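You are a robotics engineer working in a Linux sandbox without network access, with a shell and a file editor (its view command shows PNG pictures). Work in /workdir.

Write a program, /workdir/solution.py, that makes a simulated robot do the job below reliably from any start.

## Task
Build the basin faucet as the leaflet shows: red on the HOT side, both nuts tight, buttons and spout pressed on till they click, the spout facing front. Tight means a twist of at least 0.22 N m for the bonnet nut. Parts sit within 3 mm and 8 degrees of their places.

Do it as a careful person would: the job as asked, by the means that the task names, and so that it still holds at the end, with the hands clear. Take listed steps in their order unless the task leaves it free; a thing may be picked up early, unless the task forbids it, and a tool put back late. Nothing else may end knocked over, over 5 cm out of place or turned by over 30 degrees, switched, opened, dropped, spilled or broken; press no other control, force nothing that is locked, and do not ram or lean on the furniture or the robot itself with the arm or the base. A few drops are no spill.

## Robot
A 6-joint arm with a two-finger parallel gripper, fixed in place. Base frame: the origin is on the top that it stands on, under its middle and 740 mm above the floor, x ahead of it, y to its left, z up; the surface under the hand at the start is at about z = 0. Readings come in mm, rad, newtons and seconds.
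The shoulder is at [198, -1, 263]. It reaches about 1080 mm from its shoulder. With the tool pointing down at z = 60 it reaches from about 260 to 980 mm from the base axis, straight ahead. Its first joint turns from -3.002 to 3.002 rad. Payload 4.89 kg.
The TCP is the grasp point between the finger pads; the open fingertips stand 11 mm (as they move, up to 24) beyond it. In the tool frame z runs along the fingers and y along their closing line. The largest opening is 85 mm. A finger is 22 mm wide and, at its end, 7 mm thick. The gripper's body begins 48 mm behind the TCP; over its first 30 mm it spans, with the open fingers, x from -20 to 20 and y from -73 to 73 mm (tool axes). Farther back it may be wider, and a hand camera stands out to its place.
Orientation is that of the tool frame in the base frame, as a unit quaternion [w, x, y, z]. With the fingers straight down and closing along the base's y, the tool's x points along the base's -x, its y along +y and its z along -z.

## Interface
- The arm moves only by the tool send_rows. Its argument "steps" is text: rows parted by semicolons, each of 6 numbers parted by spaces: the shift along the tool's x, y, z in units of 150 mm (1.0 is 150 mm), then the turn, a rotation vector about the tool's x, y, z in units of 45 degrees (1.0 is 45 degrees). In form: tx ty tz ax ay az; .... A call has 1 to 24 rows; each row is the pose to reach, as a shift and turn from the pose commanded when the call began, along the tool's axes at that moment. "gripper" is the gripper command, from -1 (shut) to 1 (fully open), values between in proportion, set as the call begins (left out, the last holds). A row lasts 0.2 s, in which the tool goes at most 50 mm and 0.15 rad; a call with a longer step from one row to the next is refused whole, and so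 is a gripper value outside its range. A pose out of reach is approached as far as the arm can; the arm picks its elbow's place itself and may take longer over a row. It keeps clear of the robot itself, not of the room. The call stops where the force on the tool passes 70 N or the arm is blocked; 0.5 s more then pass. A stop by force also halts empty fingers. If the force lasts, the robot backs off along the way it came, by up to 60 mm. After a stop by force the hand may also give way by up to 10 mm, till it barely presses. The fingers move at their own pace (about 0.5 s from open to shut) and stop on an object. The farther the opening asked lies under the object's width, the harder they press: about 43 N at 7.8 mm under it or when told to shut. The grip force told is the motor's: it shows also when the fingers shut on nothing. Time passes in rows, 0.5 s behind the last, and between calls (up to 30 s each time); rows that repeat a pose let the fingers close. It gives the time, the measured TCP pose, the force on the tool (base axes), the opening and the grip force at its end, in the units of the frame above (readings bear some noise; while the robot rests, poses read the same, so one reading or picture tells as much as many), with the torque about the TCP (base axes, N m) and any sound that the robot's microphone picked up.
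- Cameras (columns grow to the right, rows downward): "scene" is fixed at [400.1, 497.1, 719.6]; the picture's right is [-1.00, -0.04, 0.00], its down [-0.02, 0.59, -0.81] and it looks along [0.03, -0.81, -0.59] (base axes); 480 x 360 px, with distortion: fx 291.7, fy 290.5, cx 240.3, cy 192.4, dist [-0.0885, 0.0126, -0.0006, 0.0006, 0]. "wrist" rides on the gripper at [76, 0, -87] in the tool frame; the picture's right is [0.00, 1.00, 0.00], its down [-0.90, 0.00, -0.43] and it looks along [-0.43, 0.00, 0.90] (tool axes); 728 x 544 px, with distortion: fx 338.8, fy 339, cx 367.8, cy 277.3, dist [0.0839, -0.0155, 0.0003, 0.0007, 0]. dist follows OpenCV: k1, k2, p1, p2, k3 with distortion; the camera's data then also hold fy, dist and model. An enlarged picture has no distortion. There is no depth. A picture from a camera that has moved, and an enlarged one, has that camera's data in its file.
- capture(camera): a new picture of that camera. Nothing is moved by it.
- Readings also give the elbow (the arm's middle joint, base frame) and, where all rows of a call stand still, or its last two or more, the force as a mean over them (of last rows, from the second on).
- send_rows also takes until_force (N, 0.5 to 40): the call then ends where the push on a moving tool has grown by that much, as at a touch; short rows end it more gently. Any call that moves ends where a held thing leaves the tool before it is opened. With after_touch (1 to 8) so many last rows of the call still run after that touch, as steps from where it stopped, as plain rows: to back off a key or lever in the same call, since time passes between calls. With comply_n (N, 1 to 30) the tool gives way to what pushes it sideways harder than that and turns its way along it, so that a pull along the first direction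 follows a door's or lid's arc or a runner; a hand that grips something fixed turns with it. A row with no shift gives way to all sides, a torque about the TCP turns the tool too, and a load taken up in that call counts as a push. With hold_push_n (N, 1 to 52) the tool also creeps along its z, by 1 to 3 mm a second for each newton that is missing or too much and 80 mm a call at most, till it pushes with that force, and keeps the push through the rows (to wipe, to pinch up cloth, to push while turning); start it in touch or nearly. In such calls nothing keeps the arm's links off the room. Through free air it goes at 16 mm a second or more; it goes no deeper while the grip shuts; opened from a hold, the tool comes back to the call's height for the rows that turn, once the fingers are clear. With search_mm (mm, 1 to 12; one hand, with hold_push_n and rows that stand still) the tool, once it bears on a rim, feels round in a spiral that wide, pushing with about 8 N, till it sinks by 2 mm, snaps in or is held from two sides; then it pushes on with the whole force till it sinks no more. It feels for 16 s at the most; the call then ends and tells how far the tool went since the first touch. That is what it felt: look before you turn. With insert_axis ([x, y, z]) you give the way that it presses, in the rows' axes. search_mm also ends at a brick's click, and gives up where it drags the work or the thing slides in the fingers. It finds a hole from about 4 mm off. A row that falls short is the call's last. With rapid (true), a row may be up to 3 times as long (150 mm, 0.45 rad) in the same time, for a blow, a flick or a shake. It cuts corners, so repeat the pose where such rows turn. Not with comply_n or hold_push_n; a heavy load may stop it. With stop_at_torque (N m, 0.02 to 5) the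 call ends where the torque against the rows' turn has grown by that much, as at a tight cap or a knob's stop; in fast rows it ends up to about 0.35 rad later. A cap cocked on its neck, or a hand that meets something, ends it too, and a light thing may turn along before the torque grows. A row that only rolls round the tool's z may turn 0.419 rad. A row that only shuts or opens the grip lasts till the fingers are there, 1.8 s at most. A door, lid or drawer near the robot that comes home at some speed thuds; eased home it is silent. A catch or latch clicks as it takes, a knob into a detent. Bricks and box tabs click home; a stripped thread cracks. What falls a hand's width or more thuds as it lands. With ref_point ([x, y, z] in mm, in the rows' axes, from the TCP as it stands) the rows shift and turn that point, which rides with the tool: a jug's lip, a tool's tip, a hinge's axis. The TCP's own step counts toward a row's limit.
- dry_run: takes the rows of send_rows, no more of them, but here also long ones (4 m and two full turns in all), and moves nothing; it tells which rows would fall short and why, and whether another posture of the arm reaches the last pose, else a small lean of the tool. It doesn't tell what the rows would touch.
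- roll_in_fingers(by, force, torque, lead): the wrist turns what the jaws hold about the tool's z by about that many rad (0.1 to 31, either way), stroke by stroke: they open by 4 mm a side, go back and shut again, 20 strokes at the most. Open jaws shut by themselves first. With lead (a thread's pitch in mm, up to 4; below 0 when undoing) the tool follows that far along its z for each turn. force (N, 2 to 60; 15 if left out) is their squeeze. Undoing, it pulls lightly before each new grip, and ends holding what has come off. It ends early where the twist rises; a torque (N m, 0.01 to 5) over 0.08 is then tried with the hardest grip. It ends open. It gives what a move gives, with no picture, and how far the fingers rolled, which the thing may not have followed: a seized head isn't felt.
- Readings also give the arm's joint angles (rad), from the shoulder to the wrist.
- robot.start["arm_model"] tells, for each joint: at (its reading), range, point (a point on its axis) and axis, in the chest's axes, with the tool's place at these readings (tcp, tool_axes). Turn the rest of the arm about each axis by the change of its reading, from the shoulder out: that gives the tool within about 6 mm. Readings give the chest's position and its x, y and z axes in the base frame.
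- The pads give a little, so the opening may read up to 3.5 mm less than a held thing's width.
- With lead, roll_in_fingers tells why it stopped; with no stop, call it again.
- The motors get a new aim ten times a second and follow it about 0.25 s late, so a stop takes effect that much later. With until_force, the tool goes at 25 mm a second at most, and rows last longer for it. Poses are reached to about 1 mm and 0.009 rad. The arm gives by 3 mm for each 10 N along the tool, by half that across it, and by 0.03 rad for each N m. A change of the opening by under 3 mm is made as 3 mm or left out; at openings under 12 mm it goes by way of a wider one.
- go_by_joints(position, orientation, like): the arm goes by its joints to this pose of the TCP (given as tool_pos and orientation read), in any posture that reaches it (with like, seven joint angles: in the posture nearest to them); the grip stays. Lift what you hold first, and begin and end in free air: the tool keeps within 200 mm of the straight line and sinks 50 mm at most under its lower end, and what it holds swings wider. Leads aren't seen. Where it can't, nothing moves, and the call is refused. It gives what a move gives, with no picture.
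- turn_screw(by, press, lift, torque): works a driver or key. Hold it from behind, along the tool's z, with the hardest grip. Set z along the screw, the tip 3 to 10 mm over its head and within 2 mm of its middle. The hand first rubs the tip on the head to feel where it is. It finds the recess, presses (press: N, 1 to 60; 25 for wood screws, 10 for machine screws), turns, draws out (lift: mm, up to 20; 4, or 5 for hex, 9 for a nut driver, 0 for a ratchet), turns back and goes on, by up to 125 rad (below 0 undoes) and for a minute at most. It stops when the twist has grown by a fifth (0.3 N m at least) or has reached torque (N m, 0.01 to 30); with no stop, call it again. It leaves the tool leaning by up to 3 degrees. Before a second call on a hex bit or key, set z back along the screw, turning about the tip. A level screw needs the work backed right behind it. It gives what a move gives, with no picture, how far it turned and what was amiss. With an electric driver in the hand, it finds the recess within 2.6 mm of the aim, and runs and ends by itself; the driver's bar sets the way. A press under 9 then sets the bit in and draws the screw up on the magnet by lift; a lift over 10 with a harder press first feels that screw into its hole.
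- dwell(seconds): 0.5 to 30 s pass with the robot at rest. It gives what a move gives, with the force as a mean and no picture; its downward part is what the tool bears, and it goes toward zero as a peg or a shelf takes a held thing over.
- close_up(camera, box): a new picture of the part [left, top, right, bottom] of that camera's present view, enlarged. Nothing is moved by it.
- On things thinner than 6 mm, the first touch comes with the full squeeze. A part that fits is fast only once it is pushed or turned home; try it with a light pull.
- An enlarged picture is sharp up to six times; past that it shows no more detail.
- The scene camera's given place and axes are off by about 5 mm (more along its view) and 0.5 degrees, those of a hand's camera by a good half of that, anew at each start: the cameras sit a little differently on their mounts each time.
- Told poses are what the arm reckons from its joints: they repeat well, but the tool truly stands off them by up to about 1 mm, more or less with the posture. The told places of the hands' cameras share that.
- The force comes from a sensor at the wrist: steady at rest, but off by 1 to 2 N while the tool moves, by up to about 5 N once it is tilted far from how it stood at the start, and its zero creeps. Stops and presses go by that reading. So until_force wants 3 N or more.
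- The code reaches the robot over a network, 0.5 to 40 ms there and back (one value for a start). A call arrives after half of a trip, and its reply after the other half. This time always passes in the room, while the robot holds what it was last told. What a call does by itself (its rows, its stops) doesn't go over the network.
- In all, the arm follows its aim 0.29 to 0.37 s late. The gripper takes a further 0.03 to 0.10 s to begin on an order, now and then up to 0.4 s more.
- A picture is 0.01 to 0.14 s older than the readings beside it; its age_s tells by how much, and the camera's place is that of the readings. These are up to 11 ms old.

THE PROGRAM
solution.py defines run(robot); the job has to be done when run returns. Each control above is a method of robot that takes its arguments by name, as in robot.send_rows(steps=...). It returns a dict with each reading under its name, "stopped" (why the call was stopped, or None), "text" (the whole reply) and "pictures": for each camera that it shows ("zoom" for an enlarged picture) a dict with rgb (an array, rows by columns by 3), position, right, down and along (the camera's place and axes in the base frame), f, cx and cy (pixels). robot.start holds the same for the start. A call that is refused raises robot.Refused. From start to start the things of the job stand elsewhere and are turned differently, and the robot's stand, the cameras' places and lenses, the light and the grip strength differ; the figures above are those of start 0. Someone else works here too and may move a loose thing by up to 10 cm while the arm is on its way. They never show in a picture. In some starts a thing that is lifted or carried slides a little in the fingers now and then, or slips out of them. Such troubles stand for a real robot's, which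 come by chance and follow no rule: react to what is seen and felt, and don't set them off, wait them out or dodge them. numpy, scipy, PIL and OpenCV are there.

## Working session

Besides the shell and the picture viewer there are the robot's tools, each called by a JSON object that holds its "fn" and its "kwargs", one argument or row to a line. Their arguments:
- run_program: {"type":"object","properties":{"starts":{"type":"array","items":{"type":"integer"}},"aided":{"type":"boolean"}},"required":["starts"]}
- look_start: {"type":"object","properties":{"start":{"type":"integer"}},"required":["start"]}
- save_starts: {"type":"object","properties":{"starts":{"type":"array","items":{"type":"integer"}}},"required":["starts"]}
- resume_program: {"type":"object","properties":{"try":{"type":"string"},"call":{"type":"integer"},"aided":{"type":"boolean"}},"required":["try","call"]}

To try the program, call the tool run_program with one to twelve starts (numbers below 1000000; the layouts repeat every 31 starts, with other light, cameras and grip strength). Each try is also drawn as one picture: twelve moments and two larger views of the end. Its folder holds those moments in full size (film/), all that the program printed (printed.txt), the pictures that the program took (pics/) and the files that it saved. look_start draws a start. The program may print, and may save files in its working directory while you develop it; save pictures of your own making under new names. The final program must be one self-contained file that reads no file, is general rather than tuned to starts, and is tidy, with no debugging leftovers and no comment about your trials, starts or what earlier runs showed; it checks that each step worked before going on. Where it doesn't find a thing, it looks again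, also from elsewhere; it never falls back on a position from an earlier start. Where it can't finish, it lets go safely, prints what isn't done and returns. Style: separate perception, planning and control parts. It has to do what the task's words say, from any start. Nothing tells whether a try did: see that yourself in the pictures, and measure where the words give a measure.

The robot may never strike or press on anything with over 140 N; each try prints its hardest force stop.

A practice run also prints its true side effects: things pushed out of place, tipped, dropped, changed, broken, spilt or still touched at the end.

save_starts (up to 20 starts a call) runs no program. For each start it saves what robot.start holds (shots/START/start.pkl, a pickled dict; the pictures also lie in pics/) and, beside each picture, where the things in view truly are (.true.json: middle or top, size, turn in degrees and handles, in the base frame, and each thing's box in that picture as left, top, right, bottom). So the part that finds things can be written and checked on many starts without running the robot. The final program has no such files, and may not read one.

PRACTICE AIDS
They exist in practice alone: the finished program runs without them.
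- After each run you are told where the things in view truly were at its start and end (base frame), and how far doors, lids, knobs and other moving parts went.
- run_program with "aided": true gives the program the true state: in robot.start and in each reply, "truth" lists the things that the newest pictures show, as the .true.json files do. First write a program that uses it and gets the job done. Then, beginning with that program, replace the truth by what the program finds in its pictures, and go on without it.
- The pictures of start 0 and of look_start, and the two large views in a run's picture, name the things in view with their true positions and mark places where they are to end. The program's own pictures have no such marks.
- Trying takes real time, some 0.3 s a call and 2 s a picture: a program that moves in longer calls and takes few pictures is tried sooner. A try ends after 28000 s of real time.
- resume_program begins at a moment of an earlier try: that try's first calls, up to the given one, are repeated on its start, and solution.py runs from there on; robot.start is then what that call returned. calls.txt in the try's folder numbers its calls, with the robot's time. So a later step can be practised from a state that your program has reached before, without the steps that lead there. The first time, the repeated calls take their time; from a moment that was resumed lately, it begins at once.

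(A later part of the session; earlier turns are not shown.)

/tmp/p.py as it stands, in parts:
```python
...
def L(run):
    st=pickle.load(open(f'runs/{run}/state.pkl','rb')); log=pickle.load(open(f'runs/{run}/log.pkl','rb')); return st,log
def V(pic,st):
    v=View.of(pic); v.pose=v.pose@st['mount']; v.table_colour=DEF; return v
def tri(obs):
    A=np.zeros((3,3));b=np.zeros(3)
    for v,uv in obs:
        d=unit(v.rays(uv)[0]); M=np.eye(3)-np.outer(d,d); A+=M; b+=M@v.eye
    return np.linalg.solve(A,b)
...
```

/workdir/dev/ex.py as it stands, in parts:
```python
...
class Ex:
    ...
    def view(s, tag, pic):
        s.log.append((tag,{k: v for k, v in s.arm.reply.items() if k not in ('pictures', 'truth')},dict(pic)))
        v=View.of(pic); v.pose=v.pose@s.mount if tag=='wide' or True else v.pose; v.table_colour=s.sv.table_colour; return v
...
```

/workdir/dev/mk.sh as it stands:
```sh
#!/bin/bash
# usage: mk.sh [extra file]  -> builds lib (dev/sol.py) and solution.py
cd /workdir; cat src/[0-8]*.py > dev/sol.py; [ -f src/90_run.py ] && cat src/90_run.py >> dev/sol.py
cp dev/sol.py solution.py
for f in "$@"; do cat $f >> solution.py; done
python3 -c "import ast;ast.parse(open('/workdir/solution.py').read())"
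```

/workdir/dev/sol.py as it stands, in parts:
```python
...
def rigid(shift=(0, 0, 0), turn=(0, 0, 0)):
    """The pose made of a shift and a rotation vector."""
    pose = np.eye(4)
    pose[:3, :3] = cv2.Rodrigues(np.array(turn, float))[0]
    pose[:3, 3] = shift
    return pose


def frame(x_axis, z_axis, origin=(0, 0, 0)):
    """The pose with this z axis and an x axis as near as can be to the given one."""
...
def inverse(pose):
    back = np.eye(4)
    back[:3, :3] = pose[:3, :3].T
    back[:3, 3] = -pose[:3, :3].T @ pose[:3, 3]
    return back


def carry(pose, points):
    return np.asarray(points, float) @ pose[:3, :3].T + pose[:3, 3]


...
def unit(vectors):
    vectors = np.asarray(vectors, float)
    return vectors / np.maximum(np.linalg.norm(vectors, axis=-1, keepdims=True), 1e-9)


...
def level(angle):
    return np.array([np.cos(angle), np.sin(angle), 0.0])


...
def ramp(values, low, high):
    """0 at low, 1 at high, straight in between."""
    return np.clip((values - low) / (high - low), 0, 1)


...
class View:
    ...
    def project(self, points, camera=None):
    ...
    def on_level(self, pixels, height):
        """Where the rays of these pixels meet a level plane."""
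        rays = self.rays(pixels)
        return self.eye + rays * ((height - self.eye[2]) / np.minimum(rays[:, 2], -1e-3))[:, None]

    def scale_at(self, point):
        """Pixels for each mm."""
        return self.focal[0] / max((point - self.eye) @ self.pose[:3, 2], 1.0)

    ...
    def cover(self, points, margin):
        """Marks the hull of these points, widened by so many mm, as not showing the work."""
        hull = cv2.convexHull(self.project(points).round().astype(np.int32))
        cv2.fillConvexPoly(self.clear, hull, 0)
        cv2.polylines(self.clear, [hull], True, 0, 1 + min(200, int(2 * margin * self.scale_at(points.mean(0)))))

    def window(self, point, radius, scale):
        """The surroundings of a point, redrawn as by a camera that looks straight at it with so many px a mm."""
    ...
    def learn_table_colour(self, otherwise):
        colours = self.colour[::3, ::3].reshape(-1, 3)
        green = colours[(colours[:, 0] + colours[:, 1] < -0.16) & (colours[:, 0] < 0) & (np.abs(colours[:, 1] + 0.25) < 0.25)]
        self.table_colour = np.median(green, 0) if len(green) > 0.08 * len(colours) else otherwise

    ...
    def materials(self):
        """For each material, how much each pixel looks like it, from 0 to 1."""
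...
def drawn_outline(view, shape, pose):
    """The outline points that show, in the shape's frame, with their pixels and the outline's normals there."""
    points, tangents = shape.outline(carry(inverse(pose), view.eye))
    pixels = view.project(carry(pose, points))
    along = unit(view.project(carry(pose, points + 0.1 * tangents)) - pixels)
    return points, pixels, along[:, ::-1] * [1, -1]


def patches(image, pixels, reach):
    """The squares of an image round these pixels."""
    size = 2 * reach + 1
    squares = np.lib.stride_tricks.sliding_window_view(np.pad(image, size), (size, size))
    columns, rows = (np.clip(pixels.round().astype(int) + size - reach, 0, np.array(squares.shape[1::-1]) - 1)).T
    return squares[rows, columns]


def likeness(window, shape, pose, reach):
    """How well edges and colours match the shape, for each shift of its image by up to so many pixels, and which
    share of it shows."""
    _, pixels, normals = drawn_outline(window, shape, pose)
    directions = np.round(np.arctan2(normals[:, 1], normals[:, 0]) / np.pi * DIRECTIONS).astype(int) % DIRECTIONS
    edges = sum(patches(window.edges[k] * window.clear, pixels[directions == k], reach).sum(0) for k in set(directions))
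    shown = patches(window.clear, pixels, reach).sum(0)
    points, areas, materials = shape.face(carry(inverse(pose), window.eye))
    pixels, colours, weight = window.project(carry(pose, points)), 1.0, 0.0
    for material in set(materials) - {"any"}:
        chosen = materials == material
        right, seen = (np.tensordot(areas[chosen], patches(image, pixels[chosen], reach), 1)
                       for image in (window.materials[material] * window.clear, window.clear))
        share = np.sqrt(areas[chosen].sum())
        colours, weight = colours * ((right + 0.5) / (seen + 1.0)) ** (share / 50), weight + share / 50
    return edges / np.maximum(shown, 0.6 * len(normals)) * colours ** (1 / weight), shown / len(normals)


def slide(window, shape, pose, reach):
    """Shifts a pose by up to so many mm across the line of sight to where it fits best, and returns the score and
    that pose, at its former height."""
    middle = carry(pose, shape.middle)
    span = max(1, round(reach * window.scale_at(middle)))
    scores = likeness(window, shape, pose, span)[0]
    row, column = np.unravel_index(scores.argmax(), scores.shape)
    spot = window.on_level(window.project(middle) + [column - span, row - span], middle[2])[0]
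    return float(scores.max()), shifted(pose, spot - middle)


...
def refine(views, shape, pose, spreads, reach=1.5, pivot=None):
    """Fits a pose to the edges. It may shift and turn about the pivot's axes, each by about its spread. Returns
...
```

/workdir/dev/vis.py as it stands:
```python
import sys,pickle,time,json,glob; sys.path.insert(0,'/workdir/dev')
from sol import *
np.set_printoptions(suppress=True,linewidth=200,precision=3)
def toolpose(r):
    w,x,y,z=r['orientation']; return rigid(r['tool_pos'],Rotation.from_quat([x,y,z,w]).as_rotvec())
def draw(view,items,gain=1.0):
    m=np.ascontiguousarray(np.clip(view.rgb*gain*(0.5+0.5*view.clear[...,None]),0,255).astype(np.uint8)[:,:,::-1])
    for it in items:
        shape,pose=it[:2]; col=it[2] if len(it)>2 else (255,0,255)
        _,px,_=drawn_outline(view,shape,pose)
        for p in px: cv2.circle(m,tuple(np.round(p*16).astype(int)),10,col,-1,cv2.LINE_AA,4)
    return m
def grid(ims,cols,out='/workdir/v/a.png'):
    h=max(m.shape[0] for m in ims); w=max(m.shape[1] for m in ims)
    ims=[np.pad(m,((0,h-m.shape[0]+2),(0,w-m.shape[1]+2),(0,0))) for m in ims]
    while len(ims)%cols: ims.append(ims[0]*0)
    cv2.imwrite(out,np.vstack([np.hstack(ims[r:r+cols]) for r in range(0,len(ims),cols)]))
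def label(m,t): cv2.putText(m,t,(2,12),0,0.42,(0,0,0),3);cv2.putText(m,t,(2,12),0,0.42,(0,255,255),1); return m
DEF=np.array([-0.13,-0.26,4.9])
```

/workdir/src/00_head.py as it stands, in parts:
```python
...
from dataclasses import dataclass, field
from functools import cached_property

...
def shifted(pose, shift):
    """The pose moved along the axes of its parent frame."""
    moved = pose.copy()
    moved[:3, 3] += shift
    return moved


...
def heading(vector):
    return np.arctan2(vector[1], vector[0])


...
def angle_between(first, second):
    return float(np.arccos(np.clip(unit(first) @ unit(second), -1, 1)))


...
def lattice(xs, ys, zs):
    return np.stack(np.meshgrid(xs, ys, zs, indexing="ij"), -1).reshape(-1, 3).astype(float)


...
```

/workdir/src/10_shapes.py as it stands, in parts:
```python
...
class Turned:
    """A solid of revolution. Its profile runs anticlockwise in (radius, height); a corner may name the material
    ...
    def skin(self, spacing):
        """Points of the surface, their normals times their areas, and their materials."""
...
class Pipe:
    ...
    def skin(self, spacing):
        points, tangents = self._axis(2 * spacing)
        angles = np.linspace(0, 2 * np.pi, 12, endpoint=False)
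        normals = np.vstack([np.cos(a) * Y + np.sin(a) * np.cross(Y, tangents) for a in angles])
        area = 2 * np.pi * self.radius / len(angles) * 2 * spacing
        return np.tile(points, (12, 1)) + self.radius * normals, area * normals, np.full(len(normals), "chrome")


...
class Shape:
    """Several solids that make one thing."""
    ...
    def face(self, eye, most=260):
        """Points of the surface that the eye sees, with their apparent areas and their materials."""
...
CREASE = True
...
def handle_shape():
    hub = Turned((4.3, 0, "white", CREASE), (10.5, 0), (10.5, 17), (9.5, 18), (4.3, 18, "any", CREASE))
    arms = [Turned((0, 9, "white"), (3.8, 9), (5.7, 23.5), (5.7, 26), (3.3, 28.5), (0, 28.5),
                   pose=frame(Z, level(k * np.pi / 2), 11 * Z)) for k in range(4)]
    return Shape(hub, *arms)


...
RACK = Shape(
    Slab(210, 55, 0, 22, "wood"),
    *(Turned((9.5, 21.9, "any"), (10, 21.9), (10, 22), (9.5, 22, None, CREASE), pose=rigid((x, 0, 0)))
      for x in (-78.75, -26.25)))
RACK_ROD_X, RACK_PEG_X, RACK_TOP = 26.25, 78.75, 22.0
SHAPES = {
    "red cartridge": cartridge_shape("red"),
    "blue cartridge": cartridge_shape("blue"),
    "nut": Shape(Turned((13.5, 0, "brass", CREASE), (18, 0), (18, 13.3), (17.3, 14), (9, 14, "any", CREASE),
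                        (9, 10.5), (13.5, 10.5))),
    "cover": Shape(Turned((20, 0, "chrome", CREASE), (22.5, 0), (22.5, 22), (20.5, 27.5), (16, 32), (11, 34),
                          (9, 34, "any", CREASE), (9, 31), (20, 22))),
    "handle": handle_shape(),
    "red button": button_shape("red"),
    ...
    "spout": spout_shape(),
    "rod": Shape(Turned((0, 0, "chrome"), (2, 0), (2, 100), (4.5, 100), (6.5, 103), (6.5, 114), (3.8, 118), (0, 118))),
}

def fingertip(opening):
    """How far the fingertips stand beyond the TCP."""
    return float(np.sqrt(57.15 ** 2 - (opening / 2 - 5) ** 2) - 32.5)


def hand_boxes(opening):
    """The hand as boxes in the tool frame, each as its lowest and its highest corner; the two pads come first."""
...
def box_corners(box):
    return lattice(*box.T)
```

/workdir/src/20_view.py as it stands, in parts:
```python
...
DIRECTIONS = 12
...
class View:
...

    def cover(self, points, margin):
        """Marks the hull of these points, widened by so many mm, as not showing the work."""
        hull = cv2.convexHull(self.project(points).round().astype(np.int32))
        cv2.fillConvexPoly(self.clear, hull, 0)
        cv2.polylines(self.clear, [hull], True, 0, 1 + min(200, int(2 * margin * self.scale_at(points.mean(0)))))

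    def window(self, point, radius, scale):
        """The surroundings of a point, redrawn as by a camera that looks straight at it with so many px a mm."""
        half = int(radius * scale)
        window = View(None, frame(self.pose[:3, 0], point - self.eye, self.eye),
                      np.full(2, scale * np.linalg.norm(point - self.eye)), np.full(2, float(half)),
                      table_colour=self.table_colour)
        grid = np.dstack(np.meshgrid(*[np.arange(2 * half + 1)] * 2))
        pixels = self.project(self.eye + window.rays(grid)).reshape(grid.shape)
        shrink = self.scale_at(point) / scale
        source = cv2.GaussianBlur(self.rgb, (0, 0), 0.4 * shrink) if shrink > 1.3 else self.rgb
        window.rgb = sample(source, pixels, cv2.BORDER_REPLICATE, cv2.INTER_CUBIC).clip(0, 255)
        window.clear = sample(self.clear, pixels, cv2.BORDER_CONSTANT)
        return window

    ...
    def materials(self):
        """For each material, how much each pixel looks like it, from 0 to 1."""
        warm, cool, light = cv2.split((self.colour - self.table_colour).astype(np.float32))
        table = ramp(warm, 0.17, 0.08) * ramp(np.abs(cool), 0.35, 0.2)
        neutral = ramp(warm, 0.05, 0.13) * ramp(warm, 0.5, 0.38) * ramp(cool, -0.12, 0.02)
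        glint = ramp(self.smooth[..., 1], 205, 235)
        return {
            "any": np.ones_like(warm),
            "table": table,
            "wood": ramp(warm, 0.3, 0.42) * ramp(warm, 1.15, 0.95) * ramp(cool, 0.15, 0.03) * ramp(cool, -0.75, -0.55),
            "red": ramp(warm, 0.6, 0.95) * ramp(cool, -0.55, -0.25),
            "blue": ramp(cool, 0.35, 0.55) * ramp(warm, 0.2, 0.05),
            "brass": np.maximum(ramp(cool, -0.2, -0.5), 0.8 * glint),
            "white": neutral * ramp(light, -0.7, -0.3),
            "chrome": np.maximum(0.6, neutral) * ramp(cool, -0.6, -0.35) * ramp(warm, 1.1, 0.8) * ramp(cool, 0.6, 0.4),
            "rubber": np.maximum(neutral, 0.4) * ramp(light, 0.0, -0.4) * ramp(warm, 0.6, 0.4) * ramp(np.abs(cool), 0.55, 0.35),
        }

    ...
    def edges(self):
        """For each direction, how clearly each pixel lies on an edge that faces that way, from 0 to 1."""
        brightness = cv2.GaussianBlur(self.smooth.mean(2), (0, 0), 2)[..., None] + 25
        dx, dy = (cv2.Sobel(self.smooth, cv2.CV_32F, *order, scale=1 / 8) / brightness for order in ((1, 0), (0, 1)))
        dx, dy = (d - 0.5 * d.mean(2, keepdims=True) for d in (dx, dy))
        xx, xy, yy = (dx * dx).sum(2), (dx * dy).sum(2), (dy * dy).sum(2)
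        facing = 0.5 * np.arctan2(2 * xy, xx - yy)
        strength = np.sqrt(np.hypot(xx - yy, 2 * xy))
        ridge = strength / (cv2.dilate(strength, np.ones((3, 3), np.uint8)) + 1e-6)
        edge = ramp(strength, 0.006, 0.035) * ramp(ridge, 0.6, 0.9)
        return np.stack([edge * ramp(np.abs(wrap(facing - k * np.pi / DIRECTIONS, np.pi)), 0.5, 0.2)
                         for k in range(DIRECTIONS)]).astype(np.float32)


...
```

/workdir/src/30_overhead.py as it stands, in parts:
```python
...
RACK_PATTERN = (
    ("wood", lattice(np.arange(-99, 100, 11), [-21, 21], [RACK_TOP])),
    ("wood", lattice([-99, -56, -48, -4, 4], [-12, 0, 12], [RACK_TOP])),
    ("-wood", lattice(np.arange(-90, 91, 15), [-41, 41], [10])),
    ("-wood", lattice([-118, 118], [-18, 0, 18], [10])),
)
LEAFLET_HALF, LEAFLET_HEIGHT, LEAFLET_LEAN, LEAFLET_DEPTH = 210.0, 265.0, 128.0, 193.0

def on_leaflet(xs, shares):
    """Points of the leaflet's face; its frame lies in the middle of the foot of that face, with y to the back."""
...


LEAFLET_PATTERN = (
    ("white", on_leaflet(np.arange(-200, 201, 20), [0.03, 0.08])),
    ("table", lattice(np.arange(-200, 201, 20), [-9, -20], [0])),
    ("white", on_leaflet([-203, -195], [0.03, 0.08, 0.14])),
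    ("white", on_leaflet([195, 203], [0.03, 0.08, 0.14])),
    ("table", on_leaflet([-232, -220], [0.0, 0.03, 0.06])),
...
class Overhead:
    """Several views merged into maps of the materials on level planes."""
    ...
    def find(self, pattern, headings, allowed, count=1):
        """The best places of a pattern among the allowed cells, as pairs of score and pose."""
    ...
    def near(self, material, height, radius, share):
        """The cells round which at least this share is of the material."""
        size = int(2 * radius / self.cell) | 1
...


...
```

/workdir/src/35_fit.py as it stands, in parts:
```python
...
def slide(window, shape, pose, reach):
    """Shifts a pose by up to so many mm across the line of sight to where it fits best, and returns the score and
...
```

View /workdir/v/a.png

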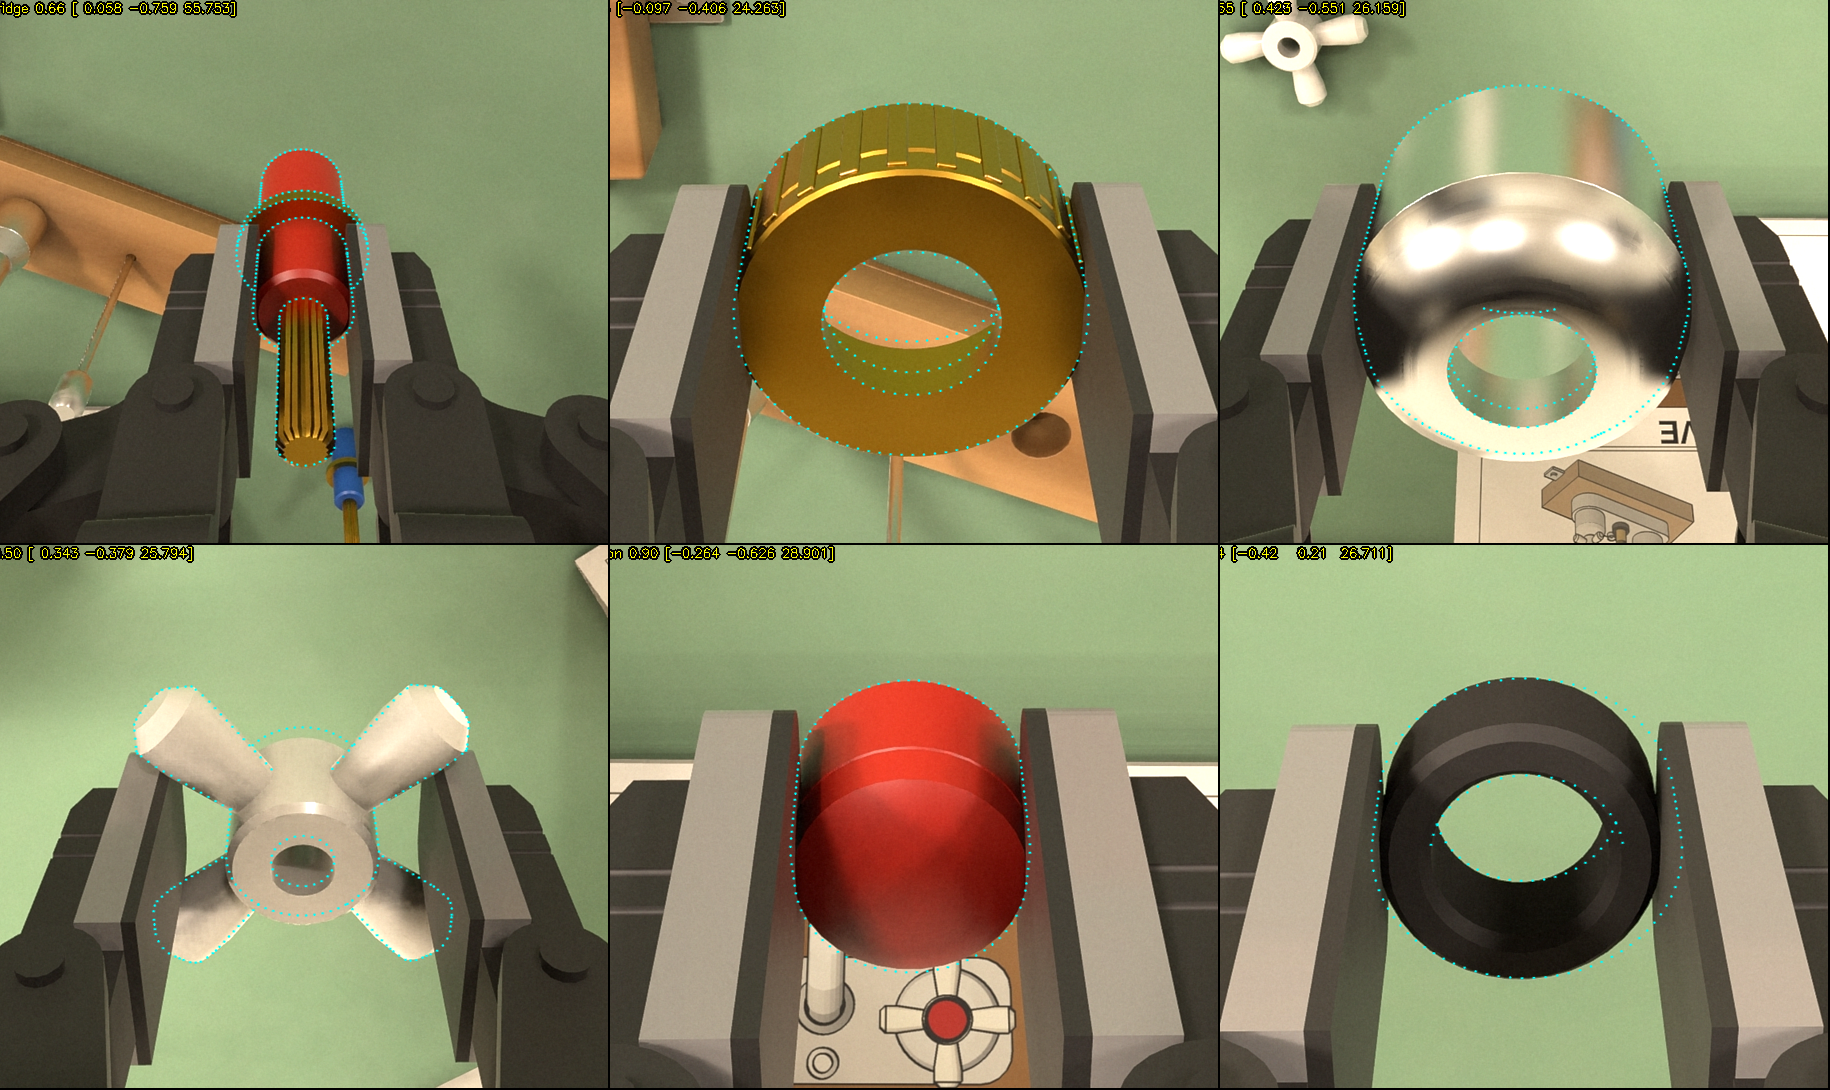

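```bash
cd /workdir && python3 - <<'E'
import re
s=open('src/10_shapes.py').read()
s=s.replace('pose=frame(Z, level(k * np.pi / 2), 11 * Z)','pose=frame(Z, level(k * np.pi / 2), 9 * Z)')
s=s.replace('''(22.5, 22), (20.5, 27.5), (16, 32), (11, 34),
                          (9, 34, "any", CREASE), (9, 31), (20, 22))''','''(22.5, 22, None, CREASE), (21.6, 26.6),
                          (19, 30.5), (15.1, 33.1), (10.5, 34), (9, 34, "any", CREASE), (9, 26), (20, 22))''')
s=s.replace('(9, 10.5), (13.5, 10.5)','(9, 7), (13.5, 7)')
open('src/10_shapes.py','w').write(s)
E
dev/mk.sh; cat > /tmp/p2.py <<'E'
import sys; sys.path.insert(0,'/workdir/dev')
from p import *
um=lambda x,y:(727-(x%480)*728/480,543-(y%360)*728/480)
def S(run,k):
    st,log=L(run); return [V(p,st) for t,r,p in log if t=='survey'][k]
c=tri([(S('015_start26',3),um(1756,156)),(S('015_start10',3),um(1756,514)),(S('015_start18',0),um(203,1058)),(S('015_start25',2),um(1231,1370)),(S('015_start25',3),um(1613,1307))]); print(c, S('015_start25',0).on_level(um(431,1334),c[2]))
ims=[]
for run,kinds in (('012_start7',['cover','handle']),):
    st,log=L(run); held=[(r,p) for t,r,p in log if t=='held']; loc=[(r,p) for t,r,p in log if t=='loc']
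    for kind,(r,p),(r2,p2) in zip(kinds,held,loc):
        h={'red cartridge':55.8,'nut':24.7,'cover':26.3,'handle':25.3,'red button':28.6,'seal':26.7}[kind]
        v=V(p,st); T=toolpose(r); pose=T@rigid([0,0,h],np.pi*X)@rigid(turn=(np.pi/4 if kind=='handle' else 0)*Z)
        q,pose=refine([v],SHAPES[kind],pose,(1,1,1,0.003,0.003,0.03 if kind=='handle' else 1e-4),1.5)
        ims.append(label(draw(v,[(SHAPES[kind],pose,(255,255,0))],1.3)[:, 120:608].copy(),f'{kind} {q:.2f} {(inverse(T)@pose)[:3,3]}'))
        v=V(p2,st); pose=rigid([343,-266,0]) if kind=='cover' else rigid([253,-316,0],np.radians(-171)*Z)
        q,pose=refine([v],SHAPES[kind],pose,(1,1,0.01,0.003,0.003,0.03 if kind=='handle' else 1e-4),1.5)
        ims.append(label(draw(v,[(SHAPES[kind],pose,(255,255,0))],1.3)[:, 120:608].copy(),f'{kind} {q:.2f}'))
st,log=L('014_start7'); vs=[V(p,st) for t,r,p in log if t=='spout']
R=rigid([749,-302,0],np.radians(156)*Z); sp=R@rigid([RACK_PEG_X,0,22],np.pi/2*Z)
for reach in (6,2): q,sp=refine(vs,SHAPES['spout'],sp,(3,3,1,0.06,0.06,0.1),reach,pivot=sp)
for v in vs[:2]: ims.append(draw(v,[(SHAPES['spout'],sp,(255,255,0))],1.2)[:,120:608])
st,log=L('015_start7'); vs=[V(p,st) for t,r,p in log if t in('rod','down')]
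rod=R@rigid([RACK_ROD_X,0,4])
for reach in (5,2): q,rod=refine(vs,SHAPES['rod'],rod,(2,2,0.01,0.05,0.05,0.001),reach,pivot=rod)
for v in (vs[0],vs[3]):
    w=v.window(carry(rod,[0,0,90]),30,8); ims.append(draw(w,[(SHAPES['rod'],rod,(255,255,0))],1.2))
grid(ims,4)
E
python3 /tmp/p2.py
```

```text
[ 152.742 -216.516   93.772] [[161.092 146.834  93.772]]
```

View /workdir/v/a.png

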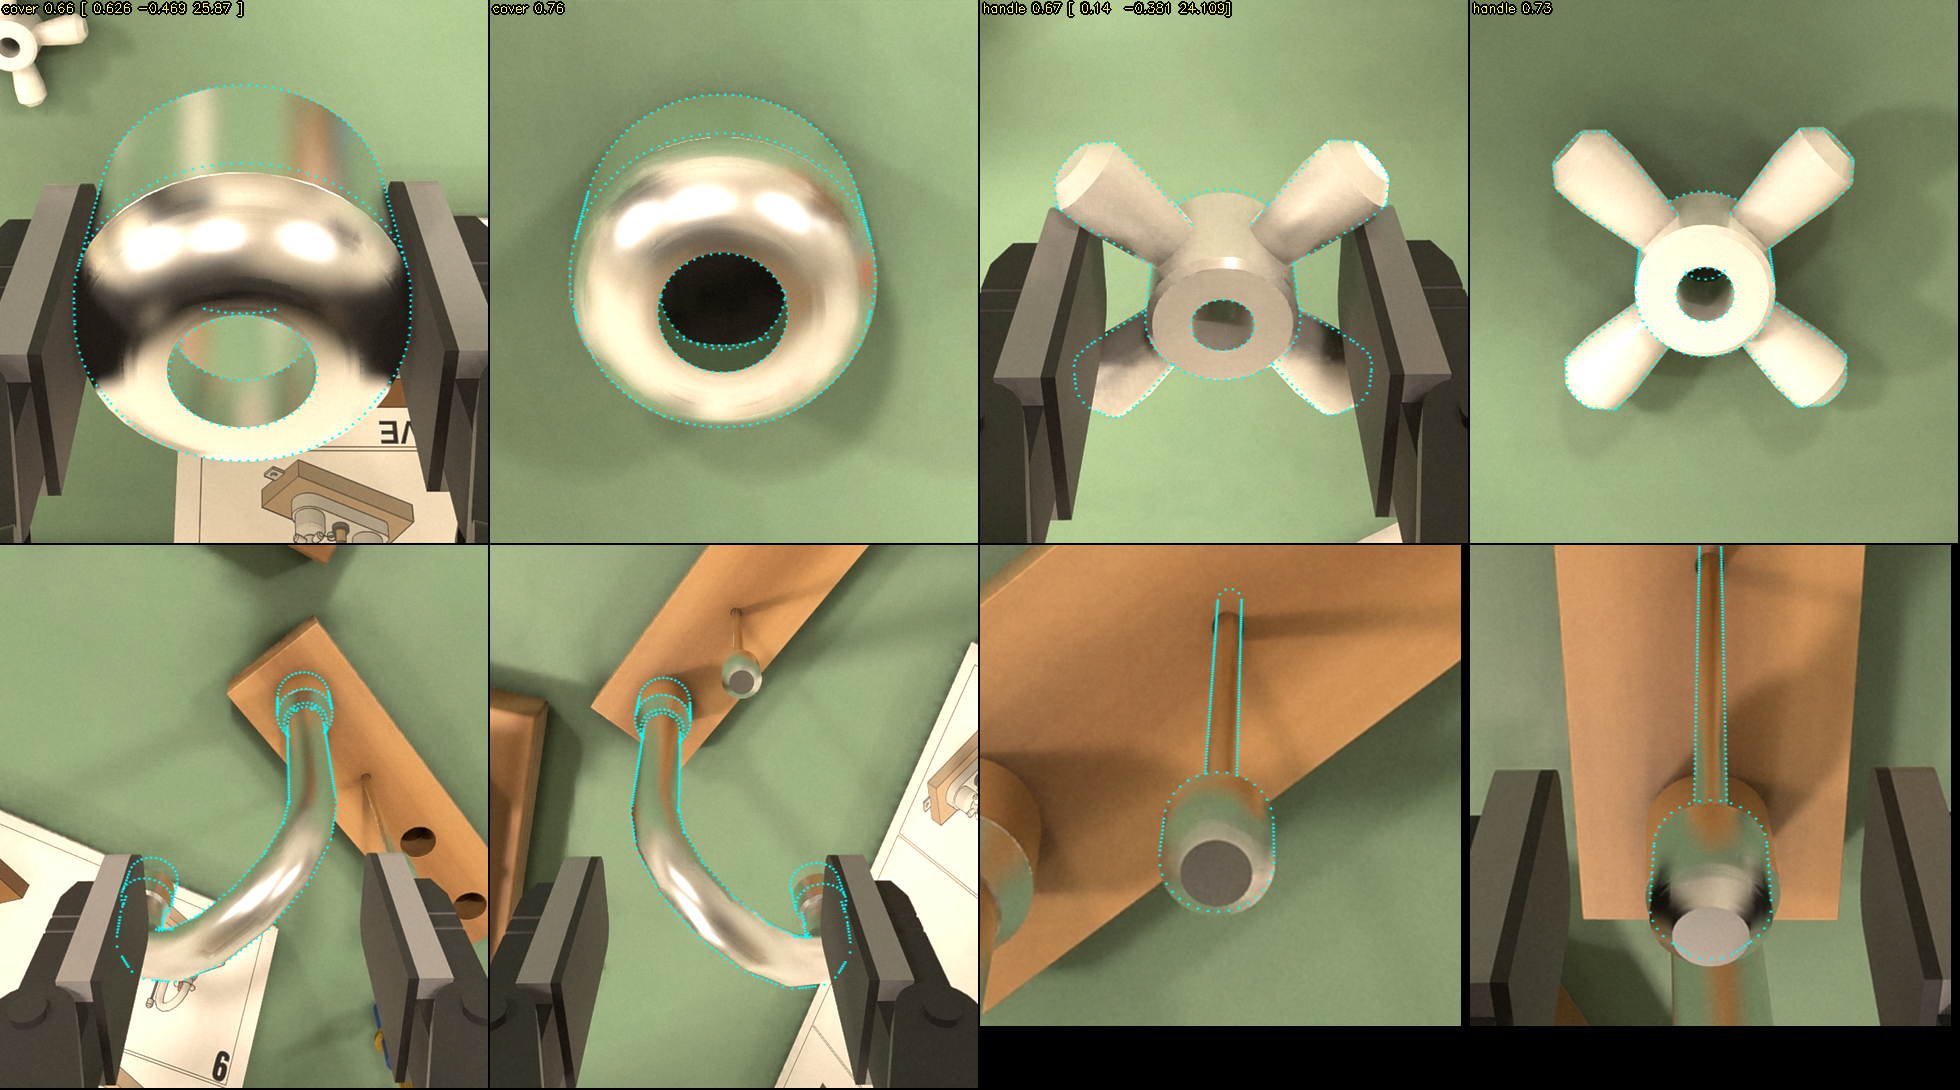

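```bash
cd /workdir && python3 - <<'E'
s=open('src/10_shapes.py').read()
s=s.replace('''(22.5, 22, None, CREASE), (21.6, 26.6),
                          (19, 30.5), (15.1, 33.1), (10.5, 34), (9, 34, "any", CREASE), (9, 26), (20, 22))''','''(22.5, 24, None, CREASE), (21.6, 27.8),
                          (19, 31), (15.1, 33.2), (10.5, 34), (9, 34, "any", CREASE), (9, 26), (20, 24))''')
s=s.replace('''(6.5, 103), (6.5, 114), (3.8, 118), (0, 118))),''','''(6.5, 103), (6.5, 115),
                        (4, 118, None, CREASE), (0, 118))),''')
s=s.replace('9 * Z)) for k in range(4)]','9.5 * Z)) for k in range(4)]')
open('src/10_shapes.py','w').write(s)
s=open('src/30_overhead.py').read()
s=s.replace('''    ("-wood", lattice([-118, 118], [-18, 0, 18], [10])),
''','''    ("-wood", lattice([-118, 118], [-18, 0, 18], [10])),
    ("-wood", lattice([-82, -75, -30, -23], [-3, 3], [RACK_TOP])),
''')
s+='''

def find_leaflet(views, body):
    overhead = Overhead(views, carry(body, 250 * Y), 600, 6)
    behind = carry(inverse(body), overhead.cells)[..., 1] > 60
    allowed = behind & overhead.near("table", 0, 15, 0.25) & overhead.near("white", 0, 15, 0.15)
    found = overhead.find(LEAFLET_PATTERN, heading(body[:3, 0]) + np.radians(np.arange(-30, 31, 2)), allowed)
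    return found[0][1] if found and found[0][0] > 0.6 else None


def find_rack(views, middle, radius, body):
    overhead = Overhead(views, middle, radius, 3)
    off_body = (np.abs(carry(inverse(body), overhead.cells))[..., :2] > (125, 70)).any(-1)
    found = overhead.find(RACK_PATTERN, np.radians(np.arange(0, 360, 3)), off_body & overhead.near("wood", RACK_TOP, 18, 0.6))
    if not found or found[0][0] < 0.7:
        return None
    return refine(views, RACK, found[0][1], (3, 3, 0.01, 1e-4, 1e-4, 0.03), 4.0)[1]


'''
open('src/30_overhead.py','w').write(s.rstrip('\n')+'\n\n\n')
E
git init -q 2>/dev/null; mv src/35_fit.py src/25_fit.py
cat > src/40_parts.py <<'E'
# =====================================================================================================================
# Perception: finding the small parts and keeping track of the bench
# =====================================================================================================================

SIGNATURES = {"red cartridge": ("red",), "blue cartridge": ("blue",), "red button": ("red",), "blue button": ("blue",),
              "nut": ("brass",), "cover": ("white",), "handle": ("white",), "seal": ("rubber",)}
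SURE_SCORE, LEAST_SCORE = 0.55, 0.33


@dataclass(eq=False)
class Part:
    kind: str
    pose: np.ndarray
    score: float = 1.0

    @property
    def shape(self):
        return SHAPES[self.kind]

    @property
    def middle(self):
        return carry(self.pose, self.shape.middle)

    @property
    def lean(self):
        return angle_between(self.pose[:3, 2], Z)


@cache
def resting_poses(kind, upright):
    """The poses in which a part can rest at the origin of a level surface: standing, or else in any other way."""
    turns = np.radians(np.arange(0, 90, 15)) if kind == "handle" else [0.0]
    if upright:
        return [rigid(turn=angle * Z) for angle in turns]
    poses = []
    for lean in np.radians(TOPPLED_LEANS[kind]):
        pose = rigid(turn=lean * Y)
        pose = shifted(pose, -carry(pose, SHAPES[kind].skin[0])[:, 2].min() * Z)
        poses += [rigid(turn=angle * Z) @ pose for angle in (np.radians(np.arange(0, 360, 15)) if lean < 3 else turns)]
    return poses


def spots_of(view, material):
    """Pixels in the middle of small patches of a material."""
    patch = cv2.GaussianBlur(view.materials[material] * (1 - view.materials["table"]) * view.clear, (0, 0), 1.0)
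    mask = cv2.morphologyEx((patch > 0.35).astype(np.uint8), cv2.MORPH_CLOSE, np.ones((5, 5), np.uint8))
    count, labels, stats, middles = cv2.connectedComponentsWithStats(mask)
    spots = []
    for label in range(1, count):
        scale = view.scale_at(view.on_level(middles[label], 10)[0])
        if stats[label, cv2.CC_STAT_AREA] > max(12, 30 * scale ** 2) and stats[label, 2:4].max() < 140 * scale:
            pixels = np.argwhere(labels == label)[:, ::-1].astype(np.float32)
            pieces = int(np.ceil(stats[label, 2:4].max() / (70 * scale)))
            spots += list(cv2.kmeans(pixels, pieces, None, (cv2.TERM_CRITERIA_MAX_ITER, 10, 0), 1, cv2.KMEANS_PP_CENTERS)[2])
    return spots


def best_part(view, pixel, kinds, floor=0.0, reach=16.0):
    """The part that explains the picture best round this pixel."""
    point = view.on_level(pixel, floor + 15)[0]
    window = view.window(point, 62 + reach, np.clip(1.4 * view.scale_at(point), 1.0, 2.2))
    best = Part(kinds[0], rigid(point), 0.0)
    for upright in (True, False):
        for kind in kinds:
            for pose in resting_poses(kind, upright):
                middle = carry(pose, SHAPES[kind].middle)
                start = shifted(pose, view.on_level(pixel, floor + middle[2])[0] - middle)
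                score, found = slide(window, SHAPES[kind], start, reach)
                score *= 1.0 if upright else 0.9
                if score > best.score:
                    best = Part(kind, found, score)
        if best.score > SURE_SCORE:
            break
    return best


def distinct(parts):
    """Drops the parts that would lie inside a likelier one."""
    kept = []
    for part in sorted(parts, key=lambda part: -part.score):
        if all(np.linalg.norm((part.middle - other.middle)[:2]) > 17 for other in kept):
            kept.append(part)
    return kept


def parts_in(view, inside):
    """The small parts on the table that a view shows at places which pass this test."""
    found = []
    for material in ("red", "blue", "white", "brass", "rubber"):
        kinds = [kind for kind, signature in SIGNATURES.items() if material in signature]
        for pixel in spots_of(view, material):
            if inside(view.on_level(pixel, 10)[0]) and not any(covers(view, part, pixel) for part in found):
                part = best_part(view, pixel, kinds)
                if part.score > LEAST_SCORE:
                    found.append(part)
    return distinct(found)


def covers(view, part, pixel):
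    hull = cv2.convexHull(view.project(carry(part.pose, part.shape.skin[0][::5])).astype(np.float32))
    return part.score > 0.45 and cv2.pointPolygonTest(hull, tuple(map(float, pixel)), True) > -2


E
python3 - <<'E'
s=open('/workdir/src/00_head.py').read()
s=s.replace('from functools import cached_property','from functools import cache, cached_property')
open('/workdir/src/00_head.py','w').write(s)
s=open('/workdir/src/10_shapes.py').read()
s=s.replace('''

def fingertip(opening):''','''# How far a part's axis leans, in degrees, in each way that it can lie other than standing.
TOPPLED_LEANS = {"red cartridge": (82, 100), "blue cartridge": (82, 100), "red button": (90, 180), "blue button": (90, 180),
                 "nut": (90, 180), "cover": (90, 180), "handle": (), "seal": (90,), "rod": (87,), "spout": ()}


def fingertip(opening):''')
open('/workdir/src/10_shapes.py','w').write(s)
E
dev/mk.sh; cat > dev/det.py <<'E'
import sys; sys.path.insert(0,'/workdir/dev')
from p import *
NAMES={'valve cartridge':'cartridge','trim cover':'cover','cross handle':'handle','spout seal':'seal','bonnet nut':'nut','index button':'button'}
ims=[]
for run in ['015_start26','015_start10','015_start12','015_start18','015_start25','015_start7']:
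    st,log=L(run); body=st['body']; views=[]
    for t,r,p in log:
        if t!='survey': continue
        v=V(p,st); v.learn_table_colour(DEF); T=toolpose(r)
        for b in hand_boxes(r['width'])[:10]: v.cover(carry(T,box_corners(b)),2)
        views.append(v)
    t0=time.time(); lf=find_leaflet(views,body); t1=time.time(); rk=find_rack(views,body[:3,3],560,body); t2=time.time()
    tr={t['name']:t for t in st['truth']}
    print(run,'leaf',None if lf is None else (carry(lf,[0,LEAFLET_DEPTH/2,0])[:2]-tr['leaflet']['centre'][:2], np.degrees(heading(lf[:3,0]))-tr['leaflet']['yaw']),'rack',None if rk is None else (rk[:2,3]-tr['valve rack']['centre'][:2],np.degrees(heading(rk[:3,0]))-tr['valve rack']['yaw']),round(t1-t0,1),round(t2-t1,1))
    for v in views:
        v.cover(carry(body,lattice([-105,105],[-50,50],[0,28])),1); v.cover(carry(body,lattice([-80,80],[-27,27],[28,66])),1);v.cover(carry(body,lattice([-121,121],[-12,12],[0,4])),1)
        v.cover(carry(rk,lattice([-105,105],[-27.5,27.5],[0,22])),1)
        v.cover(carry(lf,np.vstack([on_leaflet([-212,212],[0,0.5]),lattice([-212,212],[LEAFLET_DEPTH],[0])])),4)
        t0=time.time()
        ps=parts_in(v,lambda p: (np.abs(carry(inverse(body),p)[:2]-[0,50])<[640,400]).all() and angle_between(v.eye-p,Z)<0.95)
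        out=[]
        for p in ps:
            t=min([t for t in st['truth'] if t['name'] in NAMES],key=lambda t:np.linalg.norm(np.array(t['centre'])-p.middle)); d=np.linalg.norm(np.array(t['centre'])-p.middle)
            ok=d<8 and NAMES[t['name']] in p.kind and abs(np.degrees(p.lean)-t['tilt'])<10
            out.append(f"{'' if ok else '!!'}{p.kind[:6]} {p.score:.2f}"+('' if ok else f' d{d:.0f} l{np.degrees(p.lean):.0f}'))
        print('  ',round(time.time()-t0,1),', '.join(out))
        ims.append(cv2.resize(draw(v,[(p.shape,p.pose) for p in ps]),None,fx=0.66,fy=0.66,interpolation=cv2.INTER_AREA)[::-1,::-1])
grid(ims[:16],4)
E
python3 dev/det.py
```

```text
015_start26 leaf (array([-4.957,  2.881]), np.float64(-0.20815474204087536)) rack (array([-1.43 , -0.527]), np.float64(-180.66583360051328)) 0.5 0.6
   2.0 nut 0.76, nut 0.74, blue b 0.73, handle 0.66, seal 0.61, !!blue b 0.52 d10 l0, red ca 0.46
   2.4 !!blue b 0.61 d6 l90, cover 0.44
   1.1 blue b 0.94, red bu 0.80, handle 0.67, cover 0.62, cover 0.45
   3.0 blue b 0.76, red bu 0.74, nut 0.72, handle 0.68, seal 0.61, !!blue b 0.53 d21 l90, nut 0.52, cover 0.45, !!cover 0.38 d381 l90
015_start10 leaf (array([ 2.29 , -3.396]), np.float64(-0.26762974614848645)) rack (array([-3.29 , -2.497]), np.float64(-178.40523684484074)) 0.4 0.6
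   2.9 nut 0.78, nut 0.72, blue b 0.67, !!red bu 0.47 d31 l0, seal 0.46, !!blue b 0.42 d30 l0
   1.7 nut 0.78, blue b 0.78, seal 0.60, cover 0.40
   1.4 blue b 0.80, red bu 0.75, handle 0.67, cover 0.65, cover 0.42
   1.9 blue b 0.70, nut 0.70, red bu 0.68, handle 0.50, cover 0.39
015_start12 leaf (array([ 1.375, -0.161]), np.float64(-0.955228197296293)) rack (array([0.984, 2.03 ]), np.float64(180.10550939056947)) 0.4 0.6
   3.3 nut 0.90, nut 0.81, red bu 0.68, handle 0.66, blue b 0.63, seal 0.62, !!red bu 0.50 d44 l0, !!blue b 0.45 d39 l90
   2.9 red bu 0.69, blue b 0.69, nut 0.66, !!blue b 0.51 d34 l0, !!red bu 0.48 d32 l0, cover 0.41
   1.9 blue b 0.81, red bu 0.75, handle 0.56, cover 0.54, handle 0.51, !!blue b 0.50 d37 l0, cover 0.50
   0.9 nut 0.69, blue b 0.66, red bu 0.66, handle 0.63, handle 0.60, seal 0.55, cover 0.41
015_start18 leaf (array([-3.173,  2.713]), np.float64(-0.7234779362413022)) rack (array([-1.064,  9.363]), np.float64(182.8951998284761)) 0.4 0.6
   3.5 nut 0.83, nut 0.79, seal 0.65, blue b 0.64, handle 0.61, !!blue b 0.52 d32 l0, !!red bu 0.47 d51 l0
   3.4 blue b 0.73, red ca 0.45, !!red bu 0.42 d325 l90, !!cover 0.35 d179 l90
   2.4 blue b 0.84, red bu 0.79, !!red bu 0.55 d330 l90, !!blue b 0.52 d295 l90, cover 0.45
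   1.0 blue b 0.73, red bu 0.67, nut 0.62, handle 0.59, !!blue b 0.58 d42 l0, seal 0.57, cover 0.50, cover 0.46
015_start25 leaf (array([ 3.834, -1.562]), np.float64(-1.0194034935645107)) rack (array([-0.181, -1.949]), np.float64(180.14116563181852)) 0.4 0.6
   3.7 nut 0.76, blue b 0.76, nut 0.67, !!cover 0.58 d82 l90, !!red bu 0.54 d35 l0, handle 0.51, !!blue b 0.50 d42 l90, cover 0.45, seal 0.40, !!cover 0.38 d44 l90
   3.2 blue b 0.83, nut 0.62, seal 0.60, red ca 0.53, !!blue b 0.53 d33 l0, !!seal 0.48 d74 l90
   2.1 red bu 0.78, blue b 0.78, cover 0.48, handle 0.43, !!seal 0.35 d103 l90
   2.7 red bu 0.73, blue b 0.68, handle 0.44, cover 0.40
015_start7 leaf (array([-0.898, -2.379]), np.float64(0.9677035766165716)) rack (array([-1.36 ,  0.591]), np.float64(-180.13216200164516)) 0.4 0.5
   2.0 nut 0.82, nut 0.81, seal 0.70, blue b 0.63, red bu 0.61, !!red bu 0.61 d35 l0, !!blue b 0.54 d48 l0, cover 0.46, cover 0.36
   2.0 red ca 0.74, blue b 0.71, red bu 0.69, !!blue b 0.49 d34 l0
   2.6 blue b 0.75, red bu 0.73, cover 0.47, !!cover 0.42 d340 l90
   2.6 nut 0.70, nut 0.70, blue b 0.67, red bu 0.64, !!red bu 0.48 d29 l0, cover 0.42, cover 0.38
```

```bash
cd /workdir && python3 - <<'E'
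s=open('src/25_fit.py').read()
old=s[s.index('def likeness'):s.index('def slide')]
new='''def halo(window, shape, pose):
    """Pixels of a band just outside the shape's silhouette."""
    scale = window.scale_at(carry(pose, shape.middle))
    outside = np.ones(window.clear.shape, np.uint8)
    columns, rows = np.clip(window.project(carry(pose, shape.skin[0])).round().astype(int), 0, np.array(outside.shape[::-1]) - 1).T
    outside[rows, columns] = 0
    distance = cv2.distanceTransform(outside, cv2.DIST_L2, 3) / scale
    pixels = np.argwhere((distance > 2.5) & (distance < 5))[:, ::-1]
    return pixels[::max(1, len(pixels) // 120)]


def likeness(window, shape, pose, reach, on_table):
    """How well edges and colours match the shape, for each shift of its image by up to so many pixels."""
    _, pixels, normals = drawn_outline(window, shape, pose)
    directions = np.round(np.arctan2(normals[:, 1], normals[:, 0]) / np.pi * DIRECTIONS).astype(int) % DIRECTIONS
    edges = sum(patches(window.edges[k], pixels[directions == k], reach).sum(0) for k in set(directions))
    edges = edges / np.maximum(patches(window.clear, pixels, reach).sum(0), 0.6 * len(normals))
    points, areas, materials = shape.face(carry(inverse(pose), window.eye))
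    pixels, colours, weight = window.project(carry(pose, points)), 1.0, 1e-6
    for material in set(materials) - {"any"}:
        chosen = materials == material
        right, seen = (np.tensordot(areas[chosen], patches(image, pixels[chosen], reach), 1)
                       for image in (window.materials[material] * window.clear, window.clear))
        share = np.sqrt(areas[chosen].sum())
        colours, weight = colours * ((right + 0.5) / (seen + 1.0)) ** (share / 50), weight + share / 50
    scores = edges * colours ** (1 / weight)
    if on_table:
        strange = (1 - window.materials["table"]) * window.clear
        scores *= (1 - patches(strange, halo(window, shape, pose), reach).mean(0)) ** 1.5
    return scores


'''
s=s.replace(old,new)
s=s.replace('def slide(window, shape, pose, reach):','def slide(window, shape, pose, reach, on_table=False):').replace('likeness(window, shape, pose, span)[0]','likeness(window, shape, pose, span, on_table)')
open('src/25_fit.py','w').write(s)
s=open('src/20_view.py').read()
s=s.replace('edge = ramp(strength, 0.006, 0.035) * ramp(ridge, 0.6, 0.9)','edge = ramp(strength, 0.006, 0.035) * ramp(ridge, 0.6, 0.9) * self.clear')
old=s[s.index('    def cover('):s.index('    def window(')]
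s=s.replace(old,'''    def cover(self, points, margin):
        """Marks the hull of these points, widened by so many mm, as not showing the work."""
        points = points[unit(points - self.eye) @ self.pose[:3, 2] > 0.3]
        if len(points) > 2:
            hull = cv2.convexHull(self.project(points).round().astype(np.int32))
            cv2.fillConvexPoly(self.clear, hull, 0)
            cv2.polylines(self.clear, [hull], True, 0, 1 + min(200, int(2 * margin * self.scale_at(points.mean(0)))))

''')
s=s.replace('''            "rubber":''','''            "dark": ramp(light, -0.2, -0.8),
            "rubber":''')
open('src/20_view.py','w').write(s)
s=open('src/30_overhead.py').read()
s=s.replace('''    ("-wood", lattice([-82, -75, -30, -23], [-3, 3], [RACK_TOP])),
''','').replace('''    ("wood", lattice([-99, -56, -48, -4, 4], [-12, 0, 12], [RACK_TOP])),''','''    ("wood", lattice([-99, -52, 0, 52, 99], [-12, 0, 12], [RACK_TOP])),''')
s=s.replace('np.radians(np.arange(0, 360, 3)), off_body','np.radians(np.arange(0, 180, 3)), off_body')
s=s.replace('''    return refine(views, RACK, found[0][1], (3, 3, 0.01, 1e-4, 1e-4, 0.03), 4.0)[1]
''','''    fits = [refine(views, RACK, found[0][1] @ rigid((0, aside, 0), angle * Z), (4, 4, 0.01, 1e-4, 1e-4, 0.05), 4.0)
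            for angle in (0, np.pi) for aside in (-5, 0, 5)]
    return max(fits, key=lambda fit: fit[0])[1]
''')
open('src/30_overhead.py','w').write(s)
s=open('src/40_parts.py').read()
s=s.replace('slide(window, SHAPES[kind], start, reach)','slide(window, SHAPES[kind], start, reach, floor == 0)')
open('src/40_parts.py','w').write(s)
s=open('src/10_shapes.py').read()
old=s[s.index('    "cover": Shape'):s.index('    "handle": handle_shape')]
s=s.replace(old,'''    "cover": Shape(Turned((0, 26, "any"), (20, 22), (20, 0, None, CREASE), (22.5, 0), (22.5, 24), (21.6, 27.8),
                          (19, 31, "white"), (15.1, 33.2), (10.5, 34), (9, 34, "any", CREASE), (9, 33.5, "dark"), (0, 33.5))),
''')
open('src/10_shapes.py','w').write(s)
s=open('dev/det.py').read()
s=s.replace("on_leaflet([-212,212],[0,0.5])","on_leaflet(np.arange(-212,213,53),np.arange(0,1.01,0.1))")
open('dev/det.py','w').write(s)
E
dev/mk.sh; python3 dev/det.py
```

```text
015_start26 leaf (array([-4.957,  2.881]), np.float64(-0.20815474204087536)) rack (array([-2.437, -0.44 ]), np.float64(-0.6918895761835415)) 0.5 1.1
   2.6 nut 0.75, blue b 0.73, nut 0.72, handle 0.66, seal 0.61, red ca 0.46
   2.5 cover 0.47, !!blue b 0.40 d31 l90
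   0.8 blue b 0.94, red bu 0.79, cover 0.68, handle 0.64, cover 0.48
   3.0 blue b 0.76, red bu 0.72, nut 0.72, handle 0.68, seal 0.61, cover 0.56, nut 0.52, !!blue b 0.34 d32 l90
015_start10 leaf (array([ 2.29 , -3.396]), np.float64(-0.26762974614848645)) rack (array([ 0.272, -0.813]), np.float64(-0.5720692632468456)) 0.4 1.0
   3.3 nut 0.71, nut 0.69, blue b 0.67, seal 0.46, red ca 0.42
   1.5 blue b 0.78, nut 0.68, seal 0.60, cover 0.44
   1.6 blue b 0.80, red bu 0.74, handle 0.67, cover 0.66, cover 0.43
   1.8 blue b 0.70, nut 0.68, red bu 0.63, cover 0.45, handle 0.39
015_start12 leaf (array([ 1.375, -0.161]), np.float64(-0.955228197296293)) rack (array([0.44 , 1.362]), np.float64(-0.4287782893951828)) 0.4 1.0
   2.9 nut 0.86, nut 0.77, red bu 0.67, blue b 0.63, seal 0.62, handle 0.62, red ca 0.45
   2.7 red bu 0.69, blue b 0.69, nut 0.57, red ca 0.47, cover 0.44, blue c 0.34
   1.9 blue b 0.81, red bu 0.75, cover 0.56, handle 0.56, handle 0.51, cover 0.45, blue c 0.39
   0.8 nut 0.69, blue b 0.66, red bu 0.66, handle 0.63, handle 0.59, seal 0.55, cover 0.45
015_start18 leaf (array([-3.173,  2.713]), np.float64(-0.7234779362413022)) rack (array([-0.999,  2.539]), np.float64(0.14573433630435773)) 0.4 1.0
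   3.9 nut 0.80, nut 0.77, seal 0.65, blue b 0.64, handle 0.60, red ca 0.41
   2.8 blue b 0.73, red ca 0.45
   1.5 blue b 0.84, red bu 0.79, cover 0.43
   1.6 blue b 0.73, red bu 0.64, nut 0.62, handle 0.59, seal 0.57, cover 0.50, cover 0.46, blue c 0.42
015_start25 leaf (array([ 3.834, -1.562]), np.float64(-1.0194034935645107)) rack (array([-0.033, -1.471]), np.float64(0.05133212352063765)) 0.3 0.9
   4.3 blue b 0.76, nut 0.71, nut 0.64, handle 0.51, !!cover 0.49 d72 l90, cover 0.49, red ca 0.41, !!cover 0.36 d43 l90
   3.3 blue b 0.83, nut 0.62, seal 0.60, red ca 0.53
   2.5 blue b 0.78, red bu 0.75, cover 0.52, handle 0.41, !!seal 0.34 d103 l90
   2.7 red bu 0.70, blue b 0.68, cover 0.48, handle 0.44
015_start7 leaf (array([-0.898, -2.379]), np.float64(0.9677035766165716)) rack (array([-1.278,  0.634]), np.float64(-0.40413749599440507)) 0.4 1.1
   2.7 nut 0.78, nut 0.78, seal 0.70, blue b 0.63, red bu 0.60, red ca 0.53, cover 0.51, cover 0.43, !!blue b 0.34 d28 l90
   2.2 red ca 0.74, blue b 0.71, red bu 0.69
   2.6 blue b 0.75, red bu 0.73, cover 0.52
   2.8 nut 0.69, nut 0.69, blue b 0.67, red bu 0.62, cover 0.53, cover 0.46, !!red bu 0.39 d29 l0
```

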